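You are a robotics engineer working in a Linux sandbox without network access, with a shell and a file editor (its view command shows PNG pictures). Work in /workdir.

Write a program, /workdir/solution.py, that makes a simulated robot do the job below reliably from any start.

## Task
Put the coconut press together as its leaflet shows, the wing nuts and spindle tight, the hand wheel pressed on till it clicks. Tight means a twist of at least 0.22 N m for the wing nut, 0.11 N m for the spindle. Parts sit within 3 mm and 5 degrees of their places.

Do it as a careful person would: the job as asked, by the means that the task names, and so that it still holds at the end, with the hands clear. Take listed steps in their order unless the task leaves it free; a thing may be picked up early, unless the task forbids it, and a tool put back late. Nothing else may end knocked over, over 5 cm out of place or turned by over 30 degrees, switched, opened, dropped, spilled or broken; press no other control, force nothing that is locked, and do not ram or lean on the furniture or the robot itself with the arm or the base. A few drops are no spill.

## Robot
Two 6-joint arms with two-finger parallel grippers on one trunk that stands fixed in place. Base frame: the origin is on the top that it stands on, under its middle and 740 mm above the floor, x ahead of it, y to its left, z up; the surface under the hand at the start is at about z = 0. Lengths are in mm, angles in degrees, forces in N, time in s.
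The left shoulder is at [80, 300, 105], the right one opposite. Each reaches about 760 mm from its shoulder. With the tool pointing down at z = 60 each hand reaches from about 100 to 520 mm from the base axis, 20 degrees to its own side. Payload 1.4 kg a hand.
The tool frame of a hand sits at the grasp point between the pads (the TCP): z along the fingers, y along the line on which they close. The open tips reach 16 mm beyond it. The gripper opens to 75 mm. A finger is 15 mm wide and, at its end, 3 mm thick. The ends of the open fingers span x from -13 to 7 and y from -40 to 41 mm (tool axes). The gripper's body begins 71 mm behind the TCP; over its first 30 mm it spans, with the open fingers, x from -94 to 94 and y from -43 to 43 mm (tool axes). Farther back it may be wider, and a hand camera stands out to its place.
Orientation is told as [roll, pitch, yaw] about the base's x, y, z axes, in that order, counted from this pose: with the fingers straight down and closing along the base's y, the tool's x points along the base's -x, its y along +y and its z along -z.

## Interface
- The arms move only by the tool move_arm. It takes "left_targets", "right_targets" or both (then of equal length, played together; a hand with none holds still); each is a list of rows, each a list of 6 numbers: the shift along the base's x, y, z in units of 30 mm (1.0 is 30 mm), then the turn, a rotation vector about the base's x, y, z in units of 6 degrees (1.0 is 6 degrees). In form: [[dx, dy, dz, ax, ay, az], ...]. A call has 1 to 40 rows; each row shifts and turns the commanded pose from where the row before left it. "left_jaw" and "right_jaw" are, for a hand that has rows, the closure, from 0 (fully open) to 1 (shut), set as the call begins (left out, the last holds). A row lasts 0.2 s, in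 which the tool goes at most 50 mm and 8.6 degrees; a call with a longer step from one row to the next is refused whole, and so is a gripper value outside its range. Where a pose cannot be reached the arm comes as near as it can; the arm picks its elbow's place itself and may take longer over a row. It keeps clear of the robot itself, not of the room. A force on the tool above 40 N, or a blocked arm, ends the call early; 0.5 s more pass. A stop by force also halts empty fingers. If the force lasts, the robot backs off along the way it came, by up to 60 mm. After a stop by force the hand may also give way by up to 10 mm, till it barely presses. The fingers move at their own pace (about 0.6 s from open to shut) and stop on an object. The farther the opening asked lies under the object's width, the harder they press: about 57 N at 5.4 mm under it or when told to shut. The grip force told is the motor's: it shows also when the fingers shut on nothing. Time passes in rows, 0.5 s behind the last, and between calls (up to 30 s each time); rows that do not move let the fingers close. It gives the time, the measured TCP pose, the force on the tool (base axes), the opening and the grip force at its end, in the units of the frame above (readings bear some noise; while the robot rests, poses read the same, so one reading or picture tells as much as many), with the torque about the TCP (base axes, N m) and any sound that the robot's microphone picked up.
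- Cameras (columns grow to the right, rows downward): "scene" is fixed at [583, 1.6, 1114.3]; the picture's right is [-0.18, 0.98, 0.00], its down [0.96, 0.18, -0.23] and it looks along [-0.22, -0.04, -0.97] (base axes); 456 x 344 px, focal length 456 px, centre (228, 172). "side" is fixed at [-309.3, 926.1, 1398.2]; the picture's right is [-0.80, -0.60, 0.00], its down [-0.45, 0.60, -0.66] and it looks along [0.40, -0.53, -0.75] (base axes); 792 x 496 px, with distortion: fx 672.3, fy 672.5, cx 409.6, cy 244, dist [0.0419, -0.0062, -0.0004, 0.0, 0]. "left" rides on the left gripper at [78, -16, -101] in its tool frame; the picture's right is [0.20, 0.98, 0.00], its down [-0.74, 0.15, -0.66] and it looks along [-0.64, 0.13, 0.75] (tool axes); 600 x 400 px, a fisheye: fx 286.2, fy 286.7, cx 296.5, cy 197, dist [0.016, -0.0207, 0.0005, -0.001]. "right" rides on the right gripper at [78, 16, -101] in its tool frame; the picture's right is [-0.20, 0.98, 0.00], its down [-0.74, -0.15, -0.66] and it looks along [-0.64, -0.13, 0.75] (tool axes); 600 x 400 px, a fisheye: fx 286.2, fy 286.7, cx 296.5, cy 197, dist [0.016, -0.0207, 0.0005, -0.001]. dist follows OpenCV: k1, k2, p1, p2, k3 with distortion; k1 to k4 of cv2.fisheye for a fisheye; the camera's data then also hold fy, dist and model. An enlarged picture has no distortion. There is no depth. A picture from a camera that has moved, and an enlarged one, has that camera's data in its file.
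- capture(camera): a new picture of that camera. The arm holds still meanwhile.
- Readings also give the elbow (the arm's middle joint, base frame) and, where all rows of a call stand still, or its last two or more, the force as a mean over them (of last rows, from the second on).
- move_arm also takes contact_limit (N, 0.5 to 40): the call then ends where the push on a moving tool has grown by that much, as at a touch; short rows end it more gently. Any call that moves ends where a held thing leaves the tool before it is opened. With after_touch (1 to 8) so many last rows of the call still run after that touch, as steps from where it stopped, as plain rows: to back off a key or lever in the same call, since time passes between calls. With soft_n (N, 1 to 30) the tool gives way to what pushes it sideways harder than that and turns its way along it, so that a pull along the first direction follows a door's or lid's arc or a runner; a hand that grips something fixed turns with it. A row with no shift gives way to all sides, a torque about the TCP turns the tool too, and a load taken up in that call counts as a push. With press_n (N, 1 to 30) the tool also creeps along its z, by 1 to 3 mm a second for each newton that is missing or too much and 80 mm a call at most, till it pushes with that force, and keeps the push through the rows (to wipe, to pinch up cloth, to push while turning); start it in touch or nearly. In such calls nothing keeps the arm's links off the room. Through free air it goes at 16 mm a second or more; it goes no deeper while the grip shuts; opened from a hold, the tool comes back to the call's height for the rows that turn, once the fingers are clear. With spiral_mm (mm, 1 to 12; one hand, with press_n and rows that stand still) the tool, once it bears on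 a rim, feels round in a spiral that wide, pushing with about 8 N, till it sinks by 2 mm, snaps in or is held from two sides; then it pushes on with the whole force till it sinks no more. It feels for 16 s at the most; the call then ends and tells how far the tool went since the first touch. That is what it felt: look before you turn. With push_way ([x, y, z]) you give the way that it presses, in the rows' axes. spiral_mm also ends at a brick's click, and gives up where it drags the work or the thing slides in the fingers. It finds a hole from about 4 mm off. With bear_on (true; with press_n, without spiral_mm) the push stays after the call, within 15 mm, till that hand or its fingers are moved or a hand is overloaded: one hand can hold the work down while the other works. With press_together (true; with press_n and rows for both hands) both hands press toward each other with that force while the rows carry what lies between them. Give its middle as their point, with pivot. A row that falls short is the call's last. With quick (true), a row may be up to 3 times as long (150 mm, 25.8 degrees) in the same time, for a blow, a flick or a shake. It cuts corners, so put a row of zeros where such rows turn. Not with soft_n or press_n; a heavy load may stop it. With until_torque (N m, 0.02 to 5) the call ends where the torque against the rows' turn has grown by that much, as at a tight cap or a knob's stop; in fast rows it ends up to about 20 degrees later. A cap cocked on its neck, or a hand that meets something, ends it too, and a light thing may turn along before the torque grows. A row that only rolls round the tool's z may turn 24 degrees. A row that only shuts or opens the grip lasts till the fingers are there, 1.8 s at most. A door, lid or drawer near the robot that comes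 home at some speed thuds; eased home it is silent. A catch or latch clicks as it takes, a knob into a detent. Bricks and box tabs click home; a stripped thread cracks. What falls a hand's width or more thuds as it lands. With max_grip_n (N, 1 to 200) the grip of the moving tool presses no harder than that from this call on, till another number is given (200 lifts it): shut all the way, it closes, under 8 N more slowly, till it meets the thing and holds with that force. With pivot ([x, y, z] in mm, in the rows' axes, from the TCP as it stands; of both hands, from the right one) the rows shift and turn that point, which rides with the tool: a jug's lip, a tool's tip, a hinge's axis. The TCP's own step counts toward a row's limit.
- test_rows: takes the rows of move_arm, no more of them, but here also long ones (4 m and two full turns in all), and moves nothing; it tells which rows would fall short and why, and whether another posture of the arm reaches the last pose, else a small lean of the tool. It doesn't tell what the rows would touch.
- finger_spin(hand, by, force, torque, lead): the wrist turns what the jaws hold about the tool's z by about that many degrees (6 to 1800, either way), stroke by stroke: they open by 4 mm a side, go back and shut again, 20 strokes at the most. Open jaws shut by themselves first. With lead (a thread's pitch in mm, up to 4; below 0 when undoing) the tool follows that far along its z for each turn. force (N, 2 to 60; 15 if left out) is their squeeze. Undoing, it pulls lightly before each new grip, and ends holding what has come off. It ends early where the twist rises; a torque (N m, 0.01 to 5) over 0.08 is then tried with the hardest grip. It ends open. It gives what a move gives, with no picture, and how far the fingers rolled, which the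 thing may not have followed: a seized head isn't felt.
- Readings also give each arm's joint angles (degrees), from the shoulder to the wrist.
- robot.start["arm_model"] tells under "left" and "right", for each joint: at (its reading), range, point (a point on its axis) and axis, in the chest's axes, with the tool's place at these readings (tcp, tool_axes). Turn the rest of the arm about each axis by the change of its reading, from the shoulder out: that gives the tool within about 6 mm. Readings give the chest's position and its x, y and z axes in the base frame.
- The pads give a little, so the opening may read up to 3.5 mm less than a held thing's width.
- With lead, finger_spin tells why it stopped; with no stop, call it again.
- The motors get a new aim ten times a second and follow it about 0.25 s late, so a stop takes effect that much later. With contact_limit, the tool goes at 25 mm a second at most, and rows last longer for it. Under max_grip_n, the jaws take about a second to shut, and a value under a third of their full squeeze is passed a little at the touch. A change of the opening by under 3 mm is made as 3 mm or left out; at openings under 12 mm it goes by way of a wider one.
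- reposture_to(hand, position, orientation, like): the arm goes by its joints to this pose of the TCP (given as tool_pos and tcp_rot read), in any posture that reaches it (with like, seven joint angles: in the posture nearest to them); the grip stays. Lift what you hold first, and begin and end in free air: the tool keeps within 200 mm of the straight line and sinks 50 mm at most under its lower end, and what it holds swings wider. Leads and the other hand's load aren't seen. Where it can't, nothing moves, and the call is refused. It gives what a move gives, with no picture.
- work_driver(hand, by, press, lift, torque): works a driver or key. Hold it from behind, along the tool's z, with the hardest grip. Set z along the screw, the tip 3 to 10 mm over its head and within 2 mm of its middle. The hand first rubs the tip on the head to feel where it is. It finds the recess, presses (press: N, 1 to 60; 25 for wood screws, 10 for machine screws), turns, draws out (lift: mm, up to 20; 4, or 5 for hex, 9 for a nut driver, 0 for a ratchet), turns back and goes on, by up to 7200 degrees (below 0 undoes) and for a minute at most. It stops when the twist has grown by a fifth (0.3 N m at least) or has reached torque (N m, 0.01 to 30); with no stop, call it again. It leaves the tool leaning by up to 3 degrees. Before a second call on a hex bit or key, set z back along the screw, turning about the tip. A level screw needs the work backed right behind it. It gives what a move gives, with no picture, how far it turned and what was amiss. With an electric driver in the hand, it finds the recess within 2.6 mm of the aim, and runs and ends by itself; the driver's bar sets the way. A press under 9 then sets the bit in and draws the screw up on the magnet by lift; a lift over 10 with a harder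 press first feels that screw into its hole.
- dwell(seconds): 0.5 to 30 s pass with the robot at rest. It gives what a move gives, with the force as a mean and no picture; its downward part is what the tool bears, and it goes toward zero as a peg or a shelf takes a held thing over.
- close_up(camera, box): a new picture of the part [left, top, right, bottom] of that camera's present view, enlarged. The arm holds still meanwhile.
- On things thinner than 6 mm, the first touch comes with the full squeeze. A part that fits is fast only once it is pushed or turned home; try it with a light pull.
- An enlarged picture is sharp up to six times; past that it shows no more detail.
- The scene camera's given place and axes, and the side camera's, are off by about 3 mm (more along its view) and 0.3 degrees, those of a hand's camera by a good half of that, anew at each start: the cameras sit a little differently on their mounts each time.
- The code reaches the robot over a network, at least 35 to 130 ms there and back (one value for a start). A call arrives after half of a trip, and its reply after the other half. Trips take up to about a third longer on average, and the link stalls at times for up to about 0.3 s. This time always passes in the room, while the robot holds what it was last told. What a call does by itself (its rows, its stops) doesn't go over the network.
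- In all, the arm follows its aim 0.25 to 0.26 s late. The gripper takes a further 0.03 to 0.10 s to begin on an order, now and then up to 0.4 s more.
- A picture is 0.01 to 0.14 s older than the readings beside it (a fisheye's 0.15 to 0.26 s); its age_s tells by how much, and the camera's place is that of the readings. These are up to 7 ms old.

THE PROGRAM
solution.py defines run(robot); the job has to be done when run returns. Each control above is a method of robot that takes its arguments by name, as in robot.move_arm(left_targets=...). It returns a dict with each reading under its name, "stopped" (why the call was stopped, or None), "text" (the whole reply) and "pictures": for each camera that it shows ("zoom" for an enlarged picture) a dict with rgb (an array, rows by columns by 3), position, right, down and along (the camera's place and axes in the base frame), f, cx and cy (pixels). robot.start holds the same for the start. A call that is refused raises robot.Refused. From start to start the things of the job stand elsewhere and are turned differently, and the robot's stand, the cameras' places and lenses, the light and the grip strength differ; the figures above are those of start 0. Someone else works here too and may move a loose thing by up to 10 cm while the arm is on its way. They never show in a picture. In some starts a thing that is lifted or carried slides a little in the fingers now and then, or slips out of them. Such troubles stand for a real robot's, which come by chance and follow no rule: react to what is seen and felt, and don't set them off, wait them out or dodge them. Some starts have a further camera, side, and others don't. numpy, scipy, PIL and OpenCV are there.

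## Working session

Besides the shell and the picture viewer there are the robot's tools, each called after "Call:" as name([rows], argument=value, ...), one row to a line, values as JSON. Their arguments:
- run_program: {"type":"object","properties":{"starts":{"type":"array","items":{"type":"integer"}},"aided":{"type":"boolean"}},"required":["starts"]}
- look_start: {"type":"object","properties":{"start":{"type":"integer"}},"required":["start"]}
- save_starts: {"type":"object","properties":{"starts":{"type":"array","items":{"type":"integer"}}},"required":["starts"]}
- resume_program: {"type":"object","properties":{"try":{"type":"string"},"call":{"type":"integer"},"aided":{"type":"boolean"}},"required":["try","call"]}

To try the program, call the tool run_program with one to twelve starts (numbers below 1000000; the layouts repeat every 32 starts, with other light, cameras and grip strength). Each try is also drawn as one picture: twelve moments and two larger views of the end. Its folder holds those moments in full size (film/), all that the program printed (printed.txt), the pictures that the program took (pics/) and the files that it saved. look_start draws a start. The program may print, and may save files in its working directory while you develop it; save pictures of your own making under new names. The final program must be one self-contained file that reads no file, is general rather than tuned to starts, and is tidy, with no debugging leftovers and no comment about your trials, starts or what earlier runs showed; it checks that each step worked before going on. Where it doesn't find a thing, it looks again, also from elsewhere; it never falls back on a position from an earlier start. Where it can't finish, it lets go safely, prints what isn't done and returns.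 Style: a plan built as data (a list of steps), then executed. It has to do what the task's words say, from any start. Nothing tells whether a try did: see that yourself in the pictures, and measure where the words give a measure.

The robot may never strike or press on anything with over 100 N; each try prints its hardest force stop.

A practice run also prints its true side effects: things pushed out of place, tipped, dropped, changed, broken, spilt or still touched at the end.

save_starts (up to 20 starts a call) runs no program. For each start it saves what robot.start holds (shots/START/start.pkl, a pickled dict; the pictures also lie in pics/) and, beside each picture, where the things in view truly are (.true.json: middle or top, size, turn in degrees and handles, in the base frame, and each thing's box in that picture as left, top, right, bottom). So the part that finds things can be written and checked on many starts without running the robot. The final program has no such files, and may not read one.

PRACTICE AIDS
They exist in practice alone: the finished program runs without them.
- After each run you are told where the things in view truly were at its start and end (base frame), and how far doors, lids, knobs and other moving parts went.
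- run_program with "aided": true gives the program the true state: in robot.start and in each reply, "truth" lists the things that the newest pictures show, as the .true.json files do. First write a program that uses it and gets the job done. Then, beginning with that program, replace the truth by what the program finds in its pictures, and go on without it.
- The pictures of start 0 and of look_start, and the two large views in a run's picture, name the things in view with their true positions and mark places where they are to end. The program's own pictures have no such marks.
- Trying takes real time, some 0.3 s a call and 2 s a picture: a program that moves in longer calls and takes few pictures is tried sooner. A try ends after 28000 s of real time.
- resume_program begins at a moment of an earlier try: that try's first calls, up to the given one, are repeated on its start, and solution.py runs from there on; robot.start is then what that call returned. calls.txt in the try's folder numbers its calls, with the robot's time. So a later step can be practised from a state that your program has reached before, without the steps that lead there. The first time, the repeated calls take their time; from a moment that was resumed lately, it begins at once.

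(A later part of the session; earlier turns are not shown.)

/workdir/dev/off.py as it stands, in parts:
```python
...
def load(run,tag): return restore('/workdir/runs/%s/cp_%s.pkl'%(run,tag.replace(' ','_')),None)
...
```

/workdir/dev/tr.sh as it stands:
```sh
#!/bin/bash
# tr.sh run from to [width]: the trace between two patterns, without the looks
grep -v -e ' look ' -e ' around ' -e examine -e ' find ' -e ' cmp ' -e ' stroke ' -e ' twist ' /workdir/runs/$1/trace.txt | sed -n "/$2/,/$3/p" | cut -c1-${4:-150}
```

Call:
run_program(starts=[81,85,86,87,98,99,94,106,107,76,77,79], aided=true)

```text
start 81: the program ran to its end; ended at 647 s after 607 calls; force stops 0; side effects: none; picture: runs/033_start81/film.png
truly, at the start (base frame, mm): press stand middle [384.0, 40.0, 91.0], turned -84.0 degrees; drip pan middle [239.0, 282.0, 10.0], turned 96.0 degrees; sieve disc middle [287.0, 465.0, 11.0], turned -87.0 degrees; pulp bag middle [478.0, 280.0, 33.0], turned 75.0 degrees; press cylinder middle [502.0, 412.0, 44.0], turned -129.0 degrees; piston middle [150.0, -60.0, 23.0], turned -72.0 degrees; crossbar middle [613.0, -224.0, 11.0], turned 26.0 degrees; enamel beaker middle [413.0, -149.0, 19.0], turned -41.0 degrees; wing nut middle [303.0, -335.0, 12.0], turned 5.0 degrees; wing nut middle [448.0, -269.0, 12.0], turned 104.0 degrees; spindle middle [177.0, -195.0, 12.0], turned 140.0 degrees; hand wheel middle [262.0, -169.0, 13.0], turned 53.0 degrees; spindle block middle [310.0, -260.0, 14.0], turned 90.0 degrees; cross divider middle [340.0, 566.0, 35.0], turned 0.0 degrees; locking peg middle [510.0, 575.0, 46.0], turned 90.0 degrees; press leaflet middle [644.0, 75.0, 133.0], turned -90.0 degrees
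truly, at the end (base frame, mm): press stand middle [384.0, 40.0, 91.0], turned -84.0 degrees; drip pan middle [394.0, 42.0, 62.0], turned -84.0 degrees; pulp bag middle [410.0, 44.0, 94.0], turned 9.0 degrees; press cylinder middle [411.0, 44.0, 100.0], turned -157.0 degrees; piston middle [258.0, -16.0, 30.0], turned 5.0 degrees; crossbar middle [330.0, -107.0, 17.0], turned 95.0 degrees; enamel beaker middle [309.0, 33.0, 27.0], turned -52.0 degrees; wing nut middle [289.0, -241.0, 40.0], turned 11.0 degrees; wing nut middle [328.0, -306.0, 12.0], turned 131.0 degrees; spindle middle [440.0, -315.0, 12.0], turned 114.0 degrees; hand wheel middle [412.0, -151.0, 13.0], turned 137.0 degrees; spindle block middle [309.0, -253.0, 14.0], turned 90.0 degrees; press leaflet middle [644.0, 75.0, 133.0], turned -90.0 degrees; cross divider middle [340.0, 566.0, 35.0], turned 0.0 degrees; end wall middle [340.0, 608.0, 35.0], turned 0.0 degrees; cross divider middle [340.0, 650.0, 35.0], turned 0.0 degrees
truly, parts that move: floor fan vanes turns from 0 (shut) to 180 (open) degrees: 0 at the start, 0 to 0 on the way, 0 at the end
pan: injected drop
piston: injected drop
ASKEW piston {'name': 'piston', 'centre': [258.0, -16.0, 30.0], 'size': [87.0, 87.0, 46.0], 'yaw': 5.0, 'tilt': 11, 'foot_top_z': [-3.0, 63.0]}
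{'capture': (131, 101), 'close_up': (250, 187), 'move_arm': (214, 400), 'test_rows': (12, 2)} real 776 cpu 69 sim 646.7

start 85: the program ran to its end; ended at 481 s after 399 calls; force stops 0; side effects: none; picture: runs/033_start85/film.png
truly, at the start (base frame, mm): press stand middle [387.0, -174.0, 91.0], turned -178.0 degrees; drip pan middle [310.0, 44.0, 10.0], turned -79.0 degrees; sieve disc middle [108.0, 115.0, 11.0], turned -42.0 degrees; pulp bag middle [477.0, 227.0, 33.0], turned -176.0 degrees; press cylinder middle [483.0, 42.0, 44.0], turned -96.0 degrees; piston middle [194.0, -384.0, 23.0], turned -152.0 degrees; crossbar middle [605.0, -490.0, 11.0], turned -110.0 degrees; enamel beaker middle [406.0, -362.0, 19.0], turned 13.0 degrees; wing nut middle [514.0, -581.0, 12.0], turned -65.0 degrees; wing nut middle [343.0, -512.0, 12.0], turned -168.0 degrees; spindle middle [322.0, -427.0, 12.0], turned 161.0 degrees; hand wheel middle [444.0, -550.0, 13.0], turned -173.0 degrees; cross divider middle [340.0, 366.0, 35.0], turned 0.0 degrees; locking peg middle [510.0, 375.0, 46.0], turned 90.0 degrees; end wall middle [340.0, 408.0, 35.0], turned 0.0 degrees; locking peg middle [510.0, 425.0, 46.0], turned 90.0 degrees
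truly, at the end (base frame, mm): press stand middle [387.0, -173.0, 91.0], turned -178.0 degrees; drip pan middle [310.0, 44.0, 10.0], turned -79.0 degrees; sieve disc middle [108.0, 115.0, 11.0], turned -42.0 degrees; pulp bag middle [96.0, 75.0, 42.0], turned 45.0 degrees; press cylinder middle [239.0, 38.0, 55.0], turned -94.0 degrees; piston middle [368.0, 12.0, 43.0], turned -167.0 degrees; crossbar middle [467.0, -223.0, 63.0], turned 3.0 degrees; enamel beaker middle [408.0, -167.0, 71.0], turned 84.0 degrees; wing nut middle [413.0, -472.0, 12.0], turned 17.0 degrees; wing nut middle [325.0, -532.0, 10.0], turned 51.0 degrees; spindle middle [332.0, -428.0, 12.0], turned 64.0 degrees; hand wheel middle [295.0, -401.0, 13.0], turned 21.0 degrees; end wall middle [340.0, 534.0, 35.0], turned 0.0 degrees; cross divider middle [340.0, 492.0, 35.0], turned 0.0 degrees; cross divider middle [340.0, 450.0, 35.0], turned 0.0 degrees; end wall middle [340.0, 408.0, 35.0], turned 0.0 degrees
truly, parts that move: floor fan vanes turns from 0 (shut) to 180 (open) degrees: 0 at the start, 0 to 0 on the way, 0 at the end
beaker: injected drop
ASKEW beaker {'name': 'enamel beaker', 'centre': [408.0, -167.0, 71.0], 'size': [52.0, 52.0, 39.0], 'yaw': 84.0, 'tilt': 0, 'foot_top_z': [52.0, 91.0]}
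{'capture': (117, 92), 'close_up': (135, 114), 'move_arm': (139, 270), 'test_rows': (8, 1)} real 527 cpu 39 sim 481.2

start 86: the program ran to its end; ended at 924 s after 698 calls; force stops 0; side effects: none; picture: runs/033_start86/film.png
truly, at the start (base frame, mm): press stand middle [287.0, -99.0, 91.0], turned -172.0 degrees; drip pan middle [212.0, 140.0, 10.0], turned -99.0 degrees; sieve disc middle [208.0, 312.0, 11.0], turned 75.0 degrees; pulp bag middle [444.0, 305.0, 33.0], turned -29.0 degrees; press cylinder middle [384.0, 136.0, 44.0], turned -82.0 degrees; piston middle [321.0, -406.0, 23.0], turned -160.0 degrees; crossbar middle [435.0, -393.0, 11.0], turned -88.0 degrees; enamel beaker middle [272.0, -279.0, 19.0], turned 29.0 degrees; wing nut middle [187.0, -543.0, 12.0], turned -168.0 degrees; wing nut middle [37.0, -149.0, 12.0], turned 133.0 degrees; spindle middle [458.0, -536.0, 12.0], turned -123.0 degrees; hand wheel middle [177.0, -304.0, 13.0], turned 31.0 degrees; locking peg middle [410.0, 425.0, 46.0], turned 90.0 degrees; locking peg middle [410.0, 475.0, 46.0], turned 90.0 degrees; cross divider middle [240.0, 416.0, 35.0], turned 0.0 degrees; peg holder middle [410.0, 500.0, 24.0], turned -90.0 degrees
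truly, at the end (base frame, mm): press stand middle [287.0, -99.0, 91.0], turned -172.0 degrees; drip pan middle [212.0, 141.0, 10.0], turned -99.0 degrees; sieve disc middle [338.0, 275.0, 11.0], turned -23.0 degrees; pulp bag middle [213.0, 155.0, 46.0], turned -31.0 degrees; press cylinder middle [203.0, 47.0, 58.0], turned -94.0 degrees; piston middle [120.0, 32.0, 25.0], turned -133.0 degrees; crossbar middle [245.0, -431.0, 16.0], turned -93.0 degrees; enamel beaker middle [277.0, -23.0, 27.0], turned 122.0 degrees; wing nut middle [410.0, -294.0, 11.0], turned 139.0 degrees; wing nut middle [278.0, -64.0, 64.0], turned 99.0 degrees; spindle middle [458.0, -536.0, 12.0], turned -123.0 degrees; hand wheel middle [218.0, -288.0, 13.0], turned 0.0 degrees; locking peg middle [410.0, 525.0, 46.0], turned 90.0 degrees; locking peg middle [410.0, 575.0, 46.0], turned 90.0 degrees; locking peg middle [410.0, 475.0, 46.0], turned 90.0 degrees; cross divider middle [240.0, 542.0, 35.0], turned 0.0 degrees
truly, parts that move: floor fan vanes turns from 0 (shut) to 180 (open) degrees: 0 at the start, 0 to 0 on the way, 0 at the end
beaker: injected drop
beaker: the beaker is not in the hand as it was
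pan: cannot convert float NaN to integer
pan: cannot convert float NaN to integer
pan: cannot convert float NaN to integer
pan: cannot convert float NaN to integer
pan: cannot convert float NaN to integer
pan: cannot convert float NaN to integer
pan: cannot convert float NaN to integer
NOT DONE pan
{'capture': (170, 118), 'close_up': (266, 185), 'move_arm': (252, 521), 'test_rows': (10, 1)} real 975 cpu 128 sim 924.3

start 87: the program ran to its end; ended at 1685 s after 1106 calls; force stops 0; side effects: none; picture: runs/033_start87/film.png
truly, at the start (base frame, mm): press stand middle [304.0, -65.0, 91.0], turned 0.0 degrees; drip pan middle [264.0, 191.0, 10.0], turned -87.0 degrees; sieve disc middle [226.0, 349.0, 11.0], turned 150.0 degrees; pulp bag middle [453.0, 306.0, 33.0], turned -106.0 degrees; press cylinder middle [457.0, 147.0, 44.0], turned 159.0 degrees; piston middle [266.0, -250.0, 23.0], turned -55.0 degrees; crossbar middle [496.0, -123.0, 11.0], turned -96.0 degrees; enamel beaker middle [475.0, 34.0, 19.0], turned 98.0 degrees; wing nut middle [414.0, -246.0, 12.0], turned -55.0 degrees; wing nut middle [451.0, -414.0, 12.0], turned -95.0 degrees; spindle middle [557.0, -312.0, 12.0], turned -68.0 degrees; hand wheel middle [318.0, -444.0, 13.0], turned -117.0 degrees; spindle block middle [310.0, -360.0, 14.0], turned 90.0 degrees; cross divider middle [340.0, 466.0, 35.0], turned 0.0 degrees; locking peg middle [510.0, 475.0, 46.0], turned 90.0 degrees; end wall middle [340.0, 508.0, 35.0], turned 0.0 degrees
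truly, at the end (base frame, mm): press stand middle [304.0, -65.0, 91.0], turned 0.0 degrees; drip pan middle [304.0, -55.0, 62.0], turned 0.0 degrees; sieve disc middle [305.0, -38.0, 67.0], turned -29.0 degrees; pulp bag middle [304.0, -39.0, 94.0], turned -105.0 degrees; press cylinder middle [303.0, -39.0, 100.0], turned -178.0 degrees; piston middle [304.0, -39.0, 130.0], turned -26.0 degrees; crossbar middle [304.0, -38.0, 167.0], turned -180.0 degrees; enamel beaker middle [304.0, -142.0, 27.0], turned -8.0 degrees; wing nut middle [394.0, -38.0, 180.0], turned -112.0 degrees; wing nut middle [214.0, -40.0, 180.0], turned 62.0 degrees; spindle middle [304.0, -38.0, 193.0], turned -79.0 degrees; hand wheel middle [304.0, -38.0, 233.0], turned 124.0 degrees; cross divider middle [340.0, 550.0, 35.0], turned 0.0 degrees; end wall middle [340.0, 508.0, 35.0], turned 0.0 degrees; cross divider middle [340.0, 466.0, 35.0], turned 0.0 degrees; cross divider middle [340.0, 592.0, 35.0], turned 0.0 degrees
pan: injected drop
bag: injected drop
piston: injected drop
spindle: injected drop
wheel: injected drop
{'capture': (103, 88), 'close_up': (470, 368), 'move_arm': (517, 1901), 'test_rows': (16, 3)} real 2494 cpu 114 sim 1685.5

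start 98: the program ran to its end; ended at 679 s after 502 calls; force stops 0; side effects: none; picture: runs/033_start98/film.png
truly, at the start (base frame, mm): press stand middle [321.0, -2.0, 91.0], turned -97.0 degrees; drip pan middle [283.0, 217.0, 10.0], turned -85.0 degrees; sieve disc middle [210.0, 365.0, 11.0], turned 25.0 degrees; pulp bag middle [501.0, 335.0, 33.0], turned -75.0 degrees; press cylinder middle [445.0, 220.0, 44.0], turned -90.0 degrees; piston middle [267.0, -194.0, 23.0], turned -82.0 degrees; crossbar middle [518.0, -241.0, 11.0], turned -6.0 degrees; enamel beaker middle [510.0, -344.0, 19.0], turned 170.0 degrees; wing nut middle [383.0, -174.0, 12.0], turned 116.0 degrees; wing nut middle [171.0, -209.0, 12.0], turned -57.0 degrees; spindle middle [302.0, -449.0, 12.0], turned 163.0 degrees; hand wheel middle [427.0, -328.0, 13.0], turned -38.0 degrees; spindle block middle [260.0, -310.0, 14.0], turned 90.0 degrees; locking peg middle [460.0, 525.0, 46.0], turned 90.0 degrees; cross divider middle [290.0, 516.0, 35.0], turned 0.0 degrees; locking peg middle [460.0, 575.0, 46.0], turned 90.0 degrees
truly, at the end (base frame, mm): press stand middle [321.0, -2.0, 91.0], turned -97.0 degrees; drip pan middle [445.0, -57.0, 61.0], turned -94.0 degrees; sieve disc middle [462.0, -60.0, 55.0], turned 14.0 degrees; pulp bag middle [480.0, 71.0, 40.0], turned -118.0 degrees; press cylinder middle [431.0, 180.0, 44.0], turned -96.0 degrees; piston middle [285.0, 419.0, 23.0], turned -66.0 degrees; crossbar middle [238.0, -20.0, 50.0], turned -4.0 degrees; wing nut middle [295.0, -365.0, 10.0], turned 44.0 degrees; wing nut middle [243.0, 9.0, 18.0], turned -126.0 degrees; spindle middle [182.0, -167.0, 12.0], turned -2.0 degrees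; hand wheel middle [309.0, -328.0, 26.0], turned 118.0 degrees; cross divider middle [290.0, 516.0, 35.0], turned 0.0 degrees; end wall middle [290.0, 558.0, 35.0], turned 0.0 degrees; cross divider middle [290.0, 600.0, 35.0], turned 0.0 degrees; cross divider middle [290.0, 642.0, 35.0], turned 0.0 degrees; locking peg middle [460.0, 525.0, 46.0], turned 90.0 degrees
truly, parts that move: floor fan vanes turns from 0 (shut) to 180 (open) degrees: 0 at the start, 0 to 0 on the way, 0 at the end
beaker: injected drop
ASKEW beaker {'name': 'enamel beaker', 'centre': [446.0, -114.0, 24.0], 'size': [52.0, 52.0, 39.0], 'yaw': 83.0, 'tilt': 84, 'foot_top_z': [-5.0, 53.0]}
{'capture': (138, 107), 'close_up': (161, 123), 'move_arm': (192, 376), 'test_rows': (11, 2)} real 673 cpu 48 sim 678.2

start 99: the program ran to its end; ended at 639 s after 586 calls; force stops 0; side effects: none; picture: runs/033_start99/film.png
truly, at the start (base frame, mm): press stand middle [387.0, -66.0, 91.0], turned -85.0 degrees; drip pan middle [166.0, 69.0, 10.0], turned 163.0 degrees; sieve disc middle [222.0, 350.0, 11.0], turned -30.0 degrees; pulp bag middle [395.0, 337.0, 33.0], turned -54.0 degrees; press cylinder middle [357.0, 173.0, 44.0], turned -65.0 degrees; piston middle [300.0, -255.0, 23.0], turned -90.0 degrees; crossbar middle [597.0, -394.0, 11.0], turned 96.0 degrees; enamel beaker middle [202.0, -433.0, 19.0], turned -97.0 degrees; wing nut middle [214.0, -297.0, 12.0], turned -11.0 degrees; wing nut middle [202.0, -142.0, 12.0], turned 10.0 degrees; spindle middle [475.0, -356.0, 12.0], turned -162.0 degrees; hand wheel middle [429.0, -239.0, 13.0], turned 113.0 degrees; spindle block middle [310.0, -360.0, 14.0], turned 90.0 degrees; cross divider middle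 [340.0, 466.0, 35.0], turned 0.0 degrees; locking peg middle [510.0, 475.0, 46.0], turned 90.0 degrees; end wall middle [340.0, 508.0, 35.0], turned 0.0 degrees
truly, at the end (base frame, mm): press stand middle [387.0, -66.0, 91.0], turned -85.0 degrees; drip pan middle [398.0, -65.0, 62.0], turned -85.0 degrees; press cylinder middle [414.0, -63.0, 100.0], turned 13.0 degrees; piston middle [413.0, -63.0, 130.0], turned -71.0 degrees; crossbar middle [413.0, -63.0, 167.0], turned 94.0 degrees; enamel beaker middle [311.0, -72.0, 27.0], turned 56.0 degrees; wing nut middle [225.0, -309.0, 10.0], turned -35.0 degrees; wing nut middle [169.0, -95.0, 12.0], turned 16.0 degrees; spindle middle [316.0, 8.0, 39.0], turned -48.0 degrees; hand wheel middle [-20.0, -141.0, 26.0], turned 15.0 degrees; end wall middle [340.0, 508.0, 35.0], turned 0.0 degrees; cross divider middle [340.0, 550.0, 35.0], turned 0.0 degrees; cross divider middle [340.0, 466.0, 35.0], turned 0.0 degrees; spindle block middle [310.0, -360.0, 14.0], turned 90.0 degrees; cross divider middle [340.0, 592.0, 35.0], turned 0.0 degrees; end wall middle [340.0, 634.0, 35.0], turned 0.0 degrees
pan: injected drop
first nut: injected drop
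ASKEW first nut {'name': 'wing nut', 'centre': [225.0, -309.0, 10.0], 'size': [44.0, 21.0, 24.0], 'yaw': -35.0, 'tilt': 90, 'foot_top_z': [-8.0, 28.0]}
{'capture': (101, 81), 'close_up': (275, 223), 'move_arm': (199, 385), 'test_rows': (11, 3)} real 778 cpu 67 sim 638.5

start 94: the program ran to its end; ended at 733 s after 639 calls; force stops 0; side effects: cp bag was dropped, not set down; cp pan was dropped, not set down; cp basket was dropped, not set down; cp spindle was dropped, not set down; picture: runs/033_start94/film.png
truly, at the start (base frame, mm): press stand middle [359.0, 66.0, 91.0], turned -1.0 degrees; drip pan middle [336.0, 262.0, 10.0], turned -89.0 degrees; sieve disc middle [261.0, 443.0, 11.0], turned 165.0 degrees; pulp bag middle [429.0, 459.0, 33.0], turned 25.0 degrees; press cylinder middle [495.0, 270.0, 44.0], turned -90.0 degrees; piston middle [275.0, -165.0, 23.0], turned -94.0 degrees; crossbar middle [622.0, -248.0, 11.0], turned -59.0 degrees; enamel beaker middle [405.0, -163.0, 19.0], turned 7.0 degrees; wing nut middle [433.0, -257.0, 12.0], turned -7.0 degrees; wing nut middle [440.0, -355.0, 12.0], turned 150.0 degrees; spindle middle [195.0, -274.0, 12.0], turned 119.0 degrees; hand wheel middle [354.0, -353.0, 13.0], turned 126.0 degrees; spindle block middle [310.0, -260.0, 14.0], turned 90.0 degrees; cross divider middle [340.0, 566.0, 35.0], turned 0.0 degrees; locking peg middle [510.0, 575.0, 46.0], turned 90.0 degrees; press leaflet middle [647.0, 84.0, 133.0], turned -89.0 degrees
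truly, at the end (base frame, mm): press stand middle [359.0, 66.0, 91.0], turned -1.0 degrees; drip pan middle [358.0, 76.0, 62.0], turned -1.0 degrees; sieve disc middle [358.0, 92.0, 67.0], turned -130.0 degrees; pulp bag middle [359.0, 93.0, 94.0], turned -65.0 degrees; press cylinder middle [416.0, 351.0, 48.0], turned 0.0 degrees; piston middle [251.0, -10.0, 53.0], turned 0.0 degrees; crossbar middle [451.0, -21.0, 38.0], turned 0.0 degrees; enamel beaker middle [358.0, -10.0, 27.0], turned 144.0 degrees; wing nut middle [324.0, -243.0, 40.0], turned -8.0 degrees; wing nut middle [327.0, -188.0, 10.0], turned 90.0 degrees; spindle middle [446.0, -31.0, 20.0], turned -31.0 degrees; hand wheel middle [480.0, -402.0, 13.0], turned -39.0 degrees; spindle block middle [310.0, -260.0, 14.0], turned 90.0 degrees; cross divider middle [340.0, 566.0, 35.0], turned 0.0 degrees; end wall middle [340.0, 608.0, 35.0], turned 0.0 degrees; press leaflet middle [647.0, 84.0, 133.0], turned -89.0 degrees
truly, parts that move: floor fan vanes turns from 0 (shut) to 180 (open) degrees: 0 at the start, 0 to 0 on the way, 0 at the end
beaker: injected drop
pan: injected drop
sieve: injected drop
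bag: injected drop
bag: things are not as they were at the bag
cylinder: injected drop
ASKEW cylinder {'name': 'press cylinder', 'centre': [416.0, 351.0, 48.0], 'size': [96.0, 96.0, 88.0], 'yaw': 0.0, 'tilt': 90, 'foot_top_z': [-14.0, 110.0]}
{'capture': (150, 114), 'close_up': (234, 173), 'move_arm': (240, 439), 'test_rows': (15, 3)} real 828 cpu 78 sim 732.5

start 106: the program ran to its end; ended at 759 s after 706 calls; force stops 0; side effects: cp pan was dropped, not set down; cp sieve was dropped, not set down; cp bar was dropped, not set down; cp spindle was dropped, not set down; picture: runs/033_start106/film.png
truly, at the start (base frame, mm): press stand middle [333.0, -149.0, 91.0], turned -11.0 degrees; drip pan middle [319.0, 65.0, 10.0], turned -90.0 degrees; sieve disc middle [152.0, 191.0, 11.0], turned -53.0 degrees; pulp bag middle [504.0, 271.0, 33.0], turned -173.0 degrees; press cylinder middle [465.0, 123.0, 44.0], turned -91.0 degrees; piston middle [263.0, -351.0, 23.0], turned -109.0 degrees; crossbar middle [580.0, -455.0, 11.0], turned -52.0 degrees; enamel beaker middle [419.0, -439.0, 19.0], turned 5.0 degrees; wing nut middle [578.0, -577.0, 12.0], turned 179.0 degrees; wing nut middle [424.0, -311.0, 12.0], turned 163.0 degrees; spindle middle [190.0, -546.0, 12.0], turned 178.0 degrees; hand wheel middle [397.0, -525.0, 13.0], turned -124.0 degrees; cross divider middle [340.0, 366.0, 35.0], turned 0.0 degrees; locking peg middle [510.0, 375.0, 46.0], turned 90.0 degrees; end wall middle [340.0, 408.0, 35.0], turned 0.0 degrees; locking peg middle [510.0, 425.0, 46.0], turned 90.0 degrees
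truly, at the end (base frame, mm): press stand middle [333.0, -149.0, 91.0], turned -11.0 degrees; drip pan middle [335.0, -139.0, 62.0], turned -11.0 degrees; pulp bag middle [338.0, -123.0, 94.0], turned 115.0 degrees; press cylinder middle [337.0, -123.0, 100.0], turned -93.0 degrees; piston middle [338.0, -123.0, 130.0], turned -143.0 degrees; crossbar middle [441.0, -308.0, 14.0], turned -15.0 degrees; enamel beaker middle [318.0, -223.0, 27.0], turned 71.0 degrees; wing nut middle [347.0, -249.0, 20.0], turned -116.0 degrees; wing nut middle [417.0, -322.0, 12.0], turned 163.0 degrees; spindle middle [253.0, -388.0, 12.0], turned 171.0 degrees; hand wheel middle [473.0, -222.0, 13.0], turned 134.0 degrees; spindle block middle [312.0, -462.0, 14.0], turned 91.0 degrees; press leaflet middle [648.0, -124.0, 133.0], turned -88.0 degrees; cross divider middle [340.0, 492.0, 35.0], turned 0.0 degrees; end wall middle [340.0, 534.0, 35.0], turned 0.0 degrees; cross divider middle [340.0, 450.0, 35.0], turned 0.0 degrees
truly, parts that move: floor fan vanes turns from 0 (shut) to 180 (open) degrees: 0 at the start, 0 to 0 on the way, 0 at the end
pan: injected drop
sieve: injected drop
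cylinder: injected drop
cylinder: things are not as they were at the cylinder
piston: injected drop
crossbar: injected drop
ASKEW crossbar {'name': 'crossbar', 'centre': [440.0, -309.0, 14.0], 'size': [212.0, 32.0, 22.0], 'yaw': -21.0, 'tilt': 168, 'foot_top_z': [-9.0, 36.0]}
{'capture': (124, 90), 'close_up': (309, 233), 'move_arm': (259, 461), 'test_rows': (14, 2)} real 897 cpu 91 sim 758.9

start 107: the simulator could not run this start; take another

start 76: the program ran to its end; ended at 606 s after 476 calls; force stops 0; side effects: none; picture: runs/033_start76/film.png
truly, at the start (base frame, mm): press stand middle [238.0, 5.0, 91.0], turned -3.0 degrees; drip pan middle [269.0, 226.0, 10.0], turned -102.0 degrees; sieve disc middle [230.0, 384.0, 11.0], turned -109.0 degrees; pulp bag middle [505.0, 365.0, 33.0], turned -60.0 degrees; press cylinder middle [437.0, 177.0, 44.0], turned -81.0 degrees; piston middle [169.0, -189.0, 23.0], turned -147.0 degrees; crossbar middle [545.0, -327.0, 11.0], turned 44.0 degrees; enamel beaker middle [376.0, -223.0, 19.0], turned 37.0 degrees; wing nut middle [375.0, -309.0, 12.0], turned 103.0 degrees; wing nut middle [284.0, -222.0, 12.0], turned -120.0 degrees; spindle middle [394.0, -411.0, 12.0], turned 131.0 degrees; hand wheel middle [185.0, -314.0, 13.0], turned 179.0 degrees; spindle block middle [260.0, -310.0, 14.0], turned 90.0 degrees; locking peg middle [460.0, 525.0, 46.0], turned 90.0 degrees; cross divider middle [290.0, 516.0, 35.0], turned 0.0 degrees; locking peg middle [460.0, 575.0, 46.0], turned 90.0 degrees
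truly, at the end (base frame, mm): press stand middle [238.0, 5.0, 91.0], turned -3.0 degrees; drip pan middle [41.0, 566.0, 10.0], turned 6.0 degrees; sieve disc middle [160.0, 200.0, 11.0], turned 24.0 degrees; pulp bag middle [55.0, 611.0, 47.0], turned 96.0 degrees; press cylinder middle [320.0, 357.0, 47.0], turned 1.0 degrees; piston middle [404.0, 425.0, 23.0], turned 179.0 degrees; crossbar middle [185.0, -61.0, 24.0], turned -3.0 degrees; enamel beaker middle [258.0, -119.0, 24.0], turned 94.0 degrees; wing nut middle [327.0, 146.0, 12.0], turned 96.0 degrees; wing nut middle [137.0, 138.0, 10.0], turned 118.0 degrees; spindle middle [37.0, -51.0, 12.0], turned 109.0 degrees; hand wheel middle [303.0, -181.0, 17.0], turned -180.0 degrees; cross divider middle [290.0, 516.0, 35.0], turned 0.0 degrees; end wall middle [290.0, 558.0, 35.0], turned 0.0 degrees; cross divider middle [290.0, 600.0, 35.0], turned 0.0 degrees; short slat holder middle [290.0, 600.0, 19.0], turned -90.0 degrees
truly, parts that move: floor fan vanes turns from 0 (shut) to 180 (open) degrees: 0 at the start, 0 to 0 on the way, 0 at the end
beaker: things are not as they were at the beaker
beaker: injected drop
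ASKEW beaker {'name': 'enamel beaker', 'centre': [258.0, -119.0, 24.0], 'size': [52.0, 52.0, 39.0], 'yaw': 94.0, 'tilt': 15, 'foot_top_z': [-2.0, 50.0]}
{'capture': (140, 110), 'close_up': (149, 102), 'move_arm': (176, 368), 'test_rows': (11, 2)} real 637 cpu 41 sim 605.1

start 77: the program ran to its end; ended at 609 s after 461 calls; force stops 0; side effects: none; picture: runs/033_start77/film.png
truly, at the start (base frame, mm): press stand middle [207.0, -100.0, 91.0], turned -14.0 degrees; drip pan middle [156.0, 129.0, 10.0], turned -82.0 degrees; sieve disc middle [302.0, 300.0, 11.0], turned -70.0 degrees; pulp bag middle [539.0, 224.0, 33.0], turned -34.0 degrees; press cylinder middle [339.0, 113.0, 44.0], turned -98.0 degrees; piston middle [200.0, -305.0, 23.0], turned -90.0 degrees; crossbar middle [398.0, -195.0, 11.0], turned -97.0 degrees; enamel beaker middle [318.0, -319.0, 19.0], turned -35.0 degrees; wing nut middle [70.0, -466.0, 12.0], turned -7.0 degrees; wing nut middle [357.0, -518.0, 12.0], turned 71.0 degrees; spindle middle [314.0, -411.0, 12.0], turned -103.0 degrees; hand wheel middle [468.0, -365.0, 13.0], turned -70.0 degrees; locking peg middle [410.0, 425.0, 46.0], turned 90.0 degrees; locking peg middle [410.0, 475.0, 46.0], turned 90.0 degrees; cross divider middle [240.0, 416.0, 35.0], turned 0.0 degrees; peg holder middle [410.0, 500.0, 24.0], turned -90.0 degrees
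truly, at the end (base frame, mm): press stand middle [207.0, -100.0, 91.0], turned -14.0 degrees; drip pan middle [252.0, 34.0, 45.0], turned -12.0 degrees; sieve disc middle [149.0, 60.0, 36.0], turned -56.0 degrees; pulp bag middle [324.0, 260.0, 33.0], turned 4.0 degrees; press cylinder middle [399.0, 72.0, 44.0], turned -101.0 degrees; piston middle [290.0, -304.0, 23.0], turned -88.0 degrees; crossbar middle [220.0, 32.0, 11.0], turned -14.0 degrees; enamel beaker middle [283.0, -214.0, 27.0], turned 18.0 degrees; wing nut middle [197.0, -174.0, 18.0], turned 28.0 degrees; wing nut middle [152.0, -111.0, 64.0], turned -74.0 degrees; spindle middle [287.0, -221.0, 42.0], turned 45.0 degrees; hand wheel middle [273.0, -419.0, 13.0], turned 152.0 degrees; press leaflet middle [545.0, -75.0, 133.0], turned -90.0 degrees; cross divider middle [240.0, 416.0, 35.0], turned 0.0 degrees; locking peg middle [410.0, 425.0, 46.0], turned 90.0 degrees; end wall middle [240.0, 458.0, 35.0], turned 0.0 degrees
truly, parts that move: floor fan vanes turns from 0 (shut) to 180 (open) degrees: 0 at the start, 0 to 0 on the way, 0 at the end
beaker: injected drop
ASKEW beaker {'name': 'enamel beaker', 'centre': [282.0, -212.0, 27.0], 'size': [52.0, 52.0, 39.0], 'yaw': 18.0, 'tilt': 0, 'foot_top_z': [8.0, 47.0]}
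{'capture': (137, 108), 'close_up': (148, 114), 'move_arm': (166, 361), 'test_rows': (10, 2)} real 639 cpu 40 sim 609.0

start 79: the program ran to its end; ended at 697 s after 561 calls; force stops 0; side effects: none; picture: runs/033_start79/film.png
truly, at the start (base frame, mm): press stand middle [314.0, -16.0, 91.0], turned -92.0 degrees; drip pan middle [236.0, 212.0, 10.0], turned 177.0 degrees; sieve disc middle [177.0, 388.0, 11.0], turned -15.0 degrees; pulp bag middle [446.0, 410.0, 33.0], turned -69.0 degrees; press cylinder middle [400.0, 276.0, 44.0], turned 163.0 degrees; piston middle [358.0, -375.0, 23.0], turned -89.0 degrees; crossbar middle [480.0, -280.0, 11.0], turned -90.0 degrees; enamel beaker middle [419.0, -188.0, 19.0], turned -177.0 degrees; wing nut middle [536.0, -246.0, 12.0], turned -166.0 degrees; wing nut middle [49.0, -123.0, 12.0], turned 31.0 degrees; spindle middle [359.0, -290.0, 12.0], turned -129.0 degrees; hand wheel middle [221.0, -394.0, 13.0], turned 2.0 degrees; spindle block middle [260.0, -310.0, 14.0], turned 90.0 degrees; locking peg middle [460.0, 525.0, 46.0], turned 90.0 degrees; cross divider middle [290.0, 516.0, 35.0], turned 0.0 degrees; locking peg middle [460.0, 575.0, 46.0], turned 90.0 degrees
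truly, at the end (base frame, mm): press stand middle [314.0, -16.0, 91.0], turned -92.0 degrees; drip pan middle [326.0, -18.0, 62.0], turned -89.0 degrees; sieve disc middle [355.0, 395.0, 12.0], turned 5.0 degrees; pulp bag middle [9.0, 118.0, 33.0], turned -16.0 degrees; press cylinder middle [221.0, -95.0, 68.0], turned 167.0 degrees; piston middle [171.0, -117.0, 28.0], turned -88.0 degrees; crossbar middle [267.0, -238.0, 31.0], turned -89.0 degrees; enamel beaker middle [238.0, -14.0, 27.0], turned -12.0 degrees; wing nut middle [426.0, -395.0, 10.0], turned -97.0 degrees; wing nut middle [222.0, -98.0, 20.0], turned -87.0 degrees; spindle middle [342.0, -299.0, 12.0], turned -162.0 degrees; hand wheel middle [205.0, -222.0, 13.0], turned -137.0 degrees; spindle block middle [261.0, -314.0, 14.0], turned 87.0 degrees
pan: injected drop
sieve: injected drop
ASKEW sieve {'name': 'sieve disc', 'centre': [342.0, 384.0, 12.0], 'size': [86.0, 86.0, 21.0], 'yaw': 5.0, 'tilt': 156, 'foot_top_z': [-22.0, 45.0]}
{'capture': (148, 113), 'close_up': (192, 144), 'move_arm': (209, 527), 'test_rows': (12, 2)} real 868 cpu 64 sim 696.9
```

```bash
cd /workdir; for d in runs/033_*; do echo "== $d"; grep -e ' DROP ' -e TROUBLE $d/trace.txt | grep -v 'injected' | cut -d' ' -f1,3- | cut -c1-175 | sed 's/\.00//g'; done; ls runs/033*/sample_*.pkl | wc -l
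```

```text
== runs/033_start106
169 DROP pan [315.37 87.69 201.89] lies [306 96 10] tilt 0 z [0 20]
273 DROP sieve [137.77 178.15 211.13] lies [136 177 11] tilt 0 z [0 21]
403 DROP cylinder [430.18 23.90 144.42] lies [483 71 44] tilt 0 z [0 88]
422 TROUBLE cylinder things are not as they were at the cylinder pick:2009 < carry_out:2140 < take_to_seat:2157 < attempt:2408 < do:2423
513 DROP piston [293.25 -302.85 119.86] lies [279 -311 23] tilt 0 z [0 46]
576 DROP crossbar [469.69 -270.01 235.99] lies [440 -309 14] tilt 168 z [-9 36]
613 DROP wheel [409.22 -299.69 88.48] lies [473 -222 13] tilt 180 z [0 26]
651 DROP spindle [297.61 -450.53 125.50] lies [253 -388 12] tilt 81 z [-10 34]
686 DROP first nut [355.16 -241.54 120.85] lies [347 -249 20] tilt 0 z [8 32]
== runs/033_start76
91 TROUBLE beaker things are not as they were at the beaker pick:2009 < carry_out:2140 < take_to_seat:2157 < attempt:2408 < do:2423
111 DROP beaker [254.83 -95.20 111.51] lies [258 -119 24] tilt 15 z [-2 50]
146 DROP wheel [291.49 -202.76 68.02] lies [303 -181 17] tilt 38 z [-15 49]
182 DROP spindle [180.79 -119.38 78.40] lies [37 -51 12] tilt 82 z [-11 34]
218 DROP second nut [299.57 78.50 156.09] lies [326 146 12] tilt 0 z [0 24]
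254 DROP first nut [160.05 113.60 119.03] lies [167 164 12] tilt 180 z [0 24]
290 DROP crossbar [187.91 -62.98 113.01] lies [185 -61 24] tilt 4 z [5 42]
324 DROP piston [377.14 232 198.46] lies [401 423 23] tilt 0 z [0 46]
361 DROP cylinder [233.31 260.01 111.63] lies [319 357 47] tilt 90 z [-19 114]
394 DROP bag [312.40 136.33 141.19] lies [305 198 48] tilt 22 z [-4 99]
430 DROP sieve [192.41 218.86 85.30] lies [173 217 21] tilt 15 z [-5 46]
== runs/033_start77
98 DROP beaker [267.24 -211.37 91.75] lies [282 -212 27] tilt 0 z [8 47]
135 DROP wheel [330.32 -402.93 100.20] lies [273 -419 13] tilt 0 z [0 26]
179 DROP spindle [269.56 -176.95 118.69] lies [287 -221 42] tilt 137 z [3 81]
216 DROP second nut [152.76 -110.04 117.36] lies [152 -111 64] tilt 0 z [52 76]
251 DROP first nut [197.48 -193.49 82.58] lies [197 -174 18] tilt 90 z [5 32]
286 DROP crossbar [216.44 31.40 132.55] lies [220 32 11] tilt 0 z [0 22]
314 TROUBLE piston things are not as they were at the piston pick:2009 < throw:2578 < run:2616
334 DROP cylinder [376.93 23.17 120.04] lies [399 72 44] tilt 0 z [0 88]
369 DROP bag [132.09 125.69 88.86] lies [139 128 48] tilt 13 z [4 93]
405 DROP sieve [138.65 28.70 124.58] lies [147 44 48] tilt 44 z [-2 98]
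441 DROP pan [245.44 10.56 146.09] lies [252 34 45] tilt 27 z [-2 93]
== runs/033_start79
157 DROP pan [268.39 191.82 194.94] lies [274 192 10] tilt 0 z [0 20]
243 DROP sieve [363.61 313.11 155.74] lies [342 384 12] tilt 156 z [-22 45]
279 DROP wheel [338.78 -283.89 102.16] lies [205 -222 13] tilt 0 z [0 26]
315 DROP spindle [342.59 -333.70 87.45] lies [342 -299 12] tilt 82 z [-11 34]
352 DROP second nut [274.43 -58.96 164.85] lies [229 -84 20] tilt 0 z [8 32]
387 DROP first nut [390.82 -373 78.64] lies [426 -395 10] tilt 90 z [-8 28]
422 DROP crossbar [241.36 -256.06 83.93] lies [267 -238 31] tilt 11 z [0 62]
465 DROP piston [177.94 -105.78 91.97] lies [170 -112 27] tilt 7 z [-1 55]
504 DROP cylinder [197.45 -92.03 131.30] lies [221 -95 68] tilt 27 z [-1 138]
541 DROP bag [218.69 25.55 151.25] lies [9 118 33] tilt 0 z [0 65]
== runs/033_start81
149 DROP pan [311.06 331.74 77.48] lies [310 332 10] tilt 0 z [0 20]
410 DROP piston [279.22 -3.04 178.86] lies [258 -16 30] tilt 11 z [-3 63]
445 DROP wheel [336.70 -233.84 103.76] lies [412 -151 13] tilt 180 z [0 26]
480 DROP spindle [446.12 -328.57 89.32] lies [440 -315 12] tilt 81 z [-13 37]
516 DROP second nut [325.24 -308.36 107.12] lies [328 -306 12] tilt 0 z [0 24]
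553 DROP first nut [286.55 -242.69 117.59] lies [289 -241 40] tilt 0 z [28 52]
590 DROP crossbar [331.29 -106.79 114.58] lies [330 -107 17] tilt 3 z [0 35]
== runs/033_start85
95 DROP beaker [395.85 -167.17 123.49] lies [408 -167 71] tilt 0 z [52 91]
130 DROP wheel [291.02 -437.22 101.71] lies [295 -401 13] tilt 180 z [0 26]
170 DROP second nut [414.25 -473.12 111.41] lies [413 -472 12] tilt 0 z [0 24]
205 DROP first nut [342.77 -464.29 124.19] lies [325 -532 10] tilt 90 z [-8 28]
243 DROP crossbar [474.56 -233.06 215.40] lies [467 -223 63] tilt 0 z [52 74]
279 DROP piston [368.55 11.28 132.11] lies [368 12 43] tilt 0 z [20 66]
322 DROP cylinder [232.73 39.90 106.42] lies [239 38 55] tilt 16 z [-3 113]
357 DROP bag [108.73 103.30 82.79] lies [96 75 42] tilt 20 z [-6 91]
394 TROUBLE pan things are not as they were at the pan pick:2009 < throw:2578 < run:2616
== runs/033_start86
249 DROP beaker [245.20 -236.21 145.08] lies [268 -302 19] tilt 0 z [0 39]
255 TROUBLE beaker the beaker is not in the hand as it was check_hold:2036 < measure:2042 < bring:2085 < bring:2541 < lay_down:2169 < unload:2191
397 TROUBLE pan cannot convert float NaN to integer passable:1568 < route:1577 < drive:1708 < park:1732 < clear_for:1735 < face:1759
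397 TROUBLE pan cannot convert float NaN to integer passable:1568 < route:1577 < drive:1708 < face:1760 < sights:1814 < recheck:1823
397 TROUBLE pan cannot convert float NaN to integer passable:1568 < route:1577 < drive:1708 < face:1760 < sights:1814 < recheck:1823
397 TROUBLE pan cannot convert float NaN to integer passable:1568 < route:1577 < drive:1708 < face:1760 < sights:1814 < recheck:1823
397 TROUBLE pan cannot convert float NaN to integer passable:1568 < route:1577 < drive:1708 < face:1760 < sights:1814 < recheck:1823
397 TROUBLE pan cannot convert float NaN to integer passable:1568 < route:1577 < drive:1708 < face:1760 < sights:1814 < recheck:1823
397 TROUBLE pan cannot convert float NaN to integer passable:1568 < route:1577 < drive:1708 < face:1760 < sights:1814 < recheck:1823
418 DROP wheel [201.61 -387.21 96.43] lies [218 -288 13] tilt 180 z [0 26]
454 DROP second nut [345.96 -175.39 150.78] lies [405 -292 10] tilt 89 z [-8 28]
491 DROP first nut [268.94 -68.03 98.31] lies [276 -68 64] tilt 0 z [52 76]
527 DROP crossbar [294.24 -421.87 133.44] lies [245 -431 16] tilt 90 z [0 32]
561 DROP piston [210.97 -64.24 181.33] lies [151 21 25] tilt 149 z [-22 72]
596 DROP cylinder [210.97 -3.68 162.57] lies [209 48 60] tilt 70 z [-3 123]
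632 DROP bag [204.52 163.98 122.04] lies [213 155 46] tilt 6 z [9 82]
693 TROUBLE pan things are not as they were at the pan pick:2009 < throw:2578 < run:2616
== runs/033_start87
161 DROP pan [254.34 149.21 94.60] lies [257 147 10] tilt 0 z [0 20]
297 DROP bag [372.78 60.19 194.54] lies [324 218 33] tilt 0 z [0 65]
464 DROP piston [306.95 -217.21 134.14] lies [302 -220 23] tilt 0 z [0 46]
883 DROP spindle [529.46 -318.59 52.78] lies [504 -320 12] tilt 81 z [-10 34]
1039 DROP wheel [365.32 -285.63 161.42] lies [284 -229 13] tilt 0 z [0 26]
== runs/033_start94
92 DROP beaker [399.06 -113 73.60] lies [405 -114 19] tilt 0 z [0 39]
183 DROP pan [330 222.08 129.69] lies [338 239 10] tilt 0 z [0 20]
273 DROP sieve [338.91 292.60 91.24] lies [345 293 11] tilt 0 z [0 21]
332 DROP bag [379.68 289.38 168.01] lies [381 295 33] tilt 0 z [0 65]
351 TROUBLE bag things are not as they were at the bag pick:2009 < carry_out:2140 < take_to_seat:2157 < attempt:2408 < do:2423
410 DROP cylinder [399.01 214.48 193.12] lies [416 351 48] tilt 90 z [-14 110]
442 DROP wheel [418.61 -275.22 104.27] lies [480 -402 13] tilt 180 z [0 26]
479 DROP spindle [441.80 -32.12 146.08] lies [435 -25 20] tilt 81 z [-2 42]
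514 DROP second nut [313.31 -221.98 104.65] lies [327 -188 10] tilt 90 z [-8 28]
549 DROP first nut [319.71 -244.38 120.13] lies [324 -243 40] tilt 0 z [28 52]
584 DROP crossbar [423.58 13.64 152.31] lies [451 -21 38] tilt 160 z [-9 85]
619 DROP piston [250.80 6.73 106.94] lies [251 -10 53] tilt 44 z [4 101]
== runs/033_start98
127 DROP beaker [468.84 -160.73 131.31] lies [446 -114 24] tilt 84 z [-5 53]
162 DROP wheel [290.22 -312.20 74.18] lies [288 -313 41] tilt 0 z [28 54]
198 DROP spindle [252.94 -213.33 103.31] lies [182 -167 12] tilt 81 z [-11 35]
253 DROP second nut [225.09 18.05 117.11] lies [243 9 18] tilt 90 z [0 36]
290 DROP first nut [279.43 -328.57 104.48] lies [295 -365 10] tilt 90 z [-8 28]
326 DROP crossbar [262.65 -21.49 120.33] lies [238 -20 50] tilt 22 z [0 100]
364 DROP piston [401.38 254.13 216.48] lies [285 419 23] tilt 0 z [0 46]
396 TROUBLE cylinder the arm was stopped: stopped in row 7 (left hand): the held thing left the tool; the commanded pose is now the measured one glide:1109 < rise:1726 < pick:
422 DROP bag [449.70 98.94 118.46] lies [480 71 40] tilt 91 z [-16 97]
457 DROP sieve [313.79 251.46 119.18] lies [307 236 25] tilt 10 z [6 44]
494 DROP pan [441.32 -55.44 108.58] lies [445 -57 61] tilt 38 z [-8 131]
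== runs/033_start99
143 DROP pan [223.12 46.39 115.89] lies [182 67 10] tilt 0 z [0 20]
481 DROP first nut [226.65 -337.83 54.42] lies [225 -309 10] tilt 90 z [-8 28]
516 DROP wheel [272.41 -87.33 128.10] lies [-20 -141 26] tilt 90 z [-7 58]
552 DROP spindle [385.20 8.65 258.38] lies [316 8 39] tilt 141 z [-2 81]
581 TROUBLE second nut things are not as they were at the second nut pick:2009 < throw:2578 < run:2616
74
```

```bash
cd /workdir
dev/tr.sh 033_start86 'DROP beaker' 'DROP wheel' 160 | grep -v -e settle -e explore | sed 's/\.00//g' | head -50; python3 - <<'E'
import pickle
M=pickle.load(open('/workdir/runs/033_start86/moves.pkl','rb'))
for n,name,k,r in M:
    if name=='move_arm' and (245<=n<=256 or 385<=n<=398):
        h='left' if 'left_targets' in k else 'right'
        print(n,h,len(k[h+'_targets']),k.get(h+'_jaw'),k.get('max_grip_n'),r[h+'_finger_gap'],r[h+'_grip_force'],r[h+'_tool_pos'],r[h+'_joint angles'],r['stopped'])
E
```

```text
249 355 DROP beaker [245.20 -236.21 145.08] lies [268 -302 19] tilt 0 z [0 39]
249 355 TROUBLE beaker injected drop drop:2536 < send:2529 < follow:1076 < glide:1108 < drive:1710 < go:1713
255 368 TROUBLE beaker the beaker is not in the hand as it was check_hold:2036 < measure:2042 < bring:2085 < bring:2541 < lay_down:2169 < unload:2191
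256 369 lose beaker [328.37 -507.34 43.44]
260 374 drag 2124.46 [78.38 2.31 38.45 -112.52 -88.72] [-1.40 -3.20 1.10]
270 380 drag 38913.11 [78.09 2.48 38.09 -112.12 -44.28 -88.57] [-1.90 -3.30 -0.70]
275 385 drag 2449.55 [77.01 1.82 38.23 -112.59 -44.57 -88.85] [0.40 -0.50 0.80]
283 391 drag 1940.37 [76.39 0.14 38.14 -112.57 -44.98 -89] [-0.90 -2.20 -1.90]
291 405 drag 17527.46 [148.36 53.04 13.99 -2.94 -52.53 1.79] [0.80 1 3.60]
298 411 drag 823553.92 [-93.05 114.14 53.44 -217.55 45.20 166.02] [1.20 -0.80 -5.20]
310 442 drag 423930.88 [193.52 115.28 -56.91 -63.28 150.51 -4.30] [2.80 -0.46 -6.21]
314 446 drag 56424.96 [-251.43 -410.53 27.28 1167.66 -256.65 553.80] [0.90 -0.90 2.70]
318 448 drag 6699.61 [53.16 48.41 -75.63 145.30 -51.26 -44.22] [-1.10 -1.10 0.80]
322 456 drag 3104.99 [15.18 59.59 -40.72 50.58 -32.84 -36.67] [3.40 -1.80 -3.70]
326 456 clutter [116 376 0] [448 632 90]
326 456 choose beaker stand right 3.27 52 10 [269.53 -25.70 8.09]
327 463 drag 7367.46 [32.85 -11.65 52.38 -43.33 -82.34] [-0.60 -5.70 -6.20]
336 475 gripped beaker 51.40 12.60
338 477 hold beaker 51.40 12.80 [0.30 0.11 -0.31 -0.07 0.12 0.02]
339 482 drag 29.96 [0.18 -0.05 0.10 1.49 0.01 -0.03] [-4.10 -7.10 -4.60]
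341 482 hold beaker 51.40 12.50 [0.36 0.11 -0.37 -0.08 0.14 0.03]
344 482 relative beaker [-5.89 -3.12 66.07] 1.26 sd [0.17 0.19 0.28 0.14 0.11 1.52]
346 484 hold beaker 51.40 12.70 [0.26 0.09 -0.24 -0.08 0.14 0.03]
349 484 relative beaker [0.24 -0.26 48.24] 0.08 sd [0.16 0.17 0.27 0.14 0.10 1.52]
351 486 hold beaker 51.40 11.50 [0.25 0.08 -0.22 -0.07 0.13 0.04]
351 486 gate 44 35.49 [-0.10 1.10 3.10] [1.11 0.66]
353 488 hold beaker 51.40 12.50 [0.27 0.08 -0.24 -0.06 0.13 0.05]
356 488 relative beaker [0.76 -0.54 10.81] 0.22 sd [0.16 0.18 0.27 0.15 0.11 1.53]
362 494 hold beaker 51.40 12.20 [0.20 0.08 -0.15 -0.06 0.14 0.04]
365 494 relative beaker [0.12 -0.16 10.18] 0.22 sd [0.14 0.16 0.25 0.15 0.10 1.53]
367 496 hold beaker 51.40 12.20 [0.23 0.07 -0.21 -0.06 0.20 0.03]
367 496 gate 6 0.82 [0 -0.10 3.50] [0.66 -0.01]
368 497 down -2.50 -0.09 [1.36 2.30 6.23] [0.62 -0.16]
369 497 hold beaker 51.40 11.90 [0.23 0.11 -0.27 -0.17 0.27 0.06]
372 497 relative beaker [0.51 0.09 -0] 0.07 sd [0.17 0.25 0.29 0.15 0.11 1.54]
377 500 placed beaker [0.93 nan nan] [0.59 0.37 0.44] 0.31 in stand [0.59 -102.43 8.44]
377 500 CHECKPOINT pan 377
379 503 drag 6427.03 [38.22 -14.21 54.30 -114.15 -38.63 -80.22] [-0.80 2.80 -2.90]
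385 515 drag 2151.09 [63.68 33.56 27.81 -7.82 -57.13 -22.91] [-0.60 1.90 -4.40]
388 518 drag 27907.02 [-43.61 -39.05 97.37 -6.10 -28.84 -179.06] [-0.50 0.10 -0.80]
395 530 drag 101385.83 [31.53 2.88 41.64 -12.51 45.91 -81.56] [-3.50 -0.60 -1.40]
397 530 TROUBLE pan cannot convert float NaN to integer passable:1568 < route:1577 < drive:1708 < park:1732 < clear_for:1735 < face:1759
397 530 TROUBLE pan cannot convert float NaN to integer passable:1568 < route:1577 < drive:1708 < face:1760 < sights:1814 < recheck:1823
397 530 TROUBLE pan cannot convert float NaN to integer passable:1568 < route:1577 < drive:1708 < face:1760 < sights:1814 < recheck:1823
397 530 TROUBLE pan cannot convert float NaN to integer passable:1568 < route:1577 < drive:1708 < face:1760 < sights:1814 < recheck:1823
397 530 TROUBLE pan cannot convert float NaN to integer passable:1568 < route:1577 < drive:1708 < face:1760 < sights:1814 < recheck:1823
397 530 TROUBLE pan cannot convert float NaN to integer passable:1568 < route:1577 < drive:1708 < face:1760 < sights:1814 < recheck:1823
397 530 TROUBLE pan cannot convert float NaN to integer passable:1568 < route:1577 < drive:1708 < face:1760 < sights:1814 < recheck:1823
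397 530 CHECKPOINT end 397
399 535 drag 164.89 [-1.02 -3.74 5.48] [5.10 -3.40 1.60]
246 right 6 None None 51.5 12.2 [249.1, -231.8, 168.1] [19.1, -20.3, 0.0, 110.7, 72.9, 86.9, -8.4] None
247 right 3 0.06666666666666665 None 69.4 0.0 [259.7, -206.5, 167.0] [24.9, -15.5, 0.0, 107.6, 72.2, 86.4, -13.1] None
248 right 6 1.0 None 44.5 0.1 [259.6, -206.0, 167.3] [25.1, -15.5, 0.0, 107.6, 72.1, 86.4, -13.2] None
250 right 2 None None 29.4 0.0 [260.0, -206.0, 167.3] [25.1, -15.5, 0.0, 107.6, 72.1, 86.4, -13.2] None
252 right 4 None None 0.0 0.0 [261.1, -205.3, 178.7] [25.1, -15.0, 0.0, 104.6, 74.2, 86.4, -13.3] None
253 right 34 None None 0.0 0.0 [337.0, -517.4, 64.2] [-40.9, 16.1, 0.0, 98.9, 62.4, 99.2, 90.2] None
256 right 2 None None 0.0 0.1 [337.2, -517.1, 64.2] [-40.8, 16.1, 0.0, 99.0, 62.4, 99.2, 90.4] None
385 left 2 0.0 None 75.0 0.1 [256.0, 248.2, 361.5] [-5.0, -29.6, 0.0, 79.9, 87.0, 51.9, -78.6] None
388 left 39 0.0 None 75.0 0.0 [448.8, 181.9, 451.2] [-0.6, 16.7, 0.0, 30.1, 86.2, 31.0, -114.8] None
393 left 40 0.0 None 75.0 0.2 [504.7, 180.8, 464.4] [-5.4, 8.5, 0.0, 75.2, 0.1, 6.5, -85.9] None
394 left 40 0.0 None 75.0 0.0 [534.9, 279.6, 309.5] [8.5, 35.3, 0.0, 20.8, 79.8, 108.8, 4.4] None
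395 left 2 0.0 None 75.0 0.1 [531.1, 281.4, 310.6] [8.4, 36.4, 0.0, 17.8, 82.2, 109.0, 5.2] None
398 left 17 0.0 None 75.0 0.1 [565.6, 178.8, 254.0] [26.7, 11.0, 0.0, 108.8, -13.1, 120.3, -112.1] None
```

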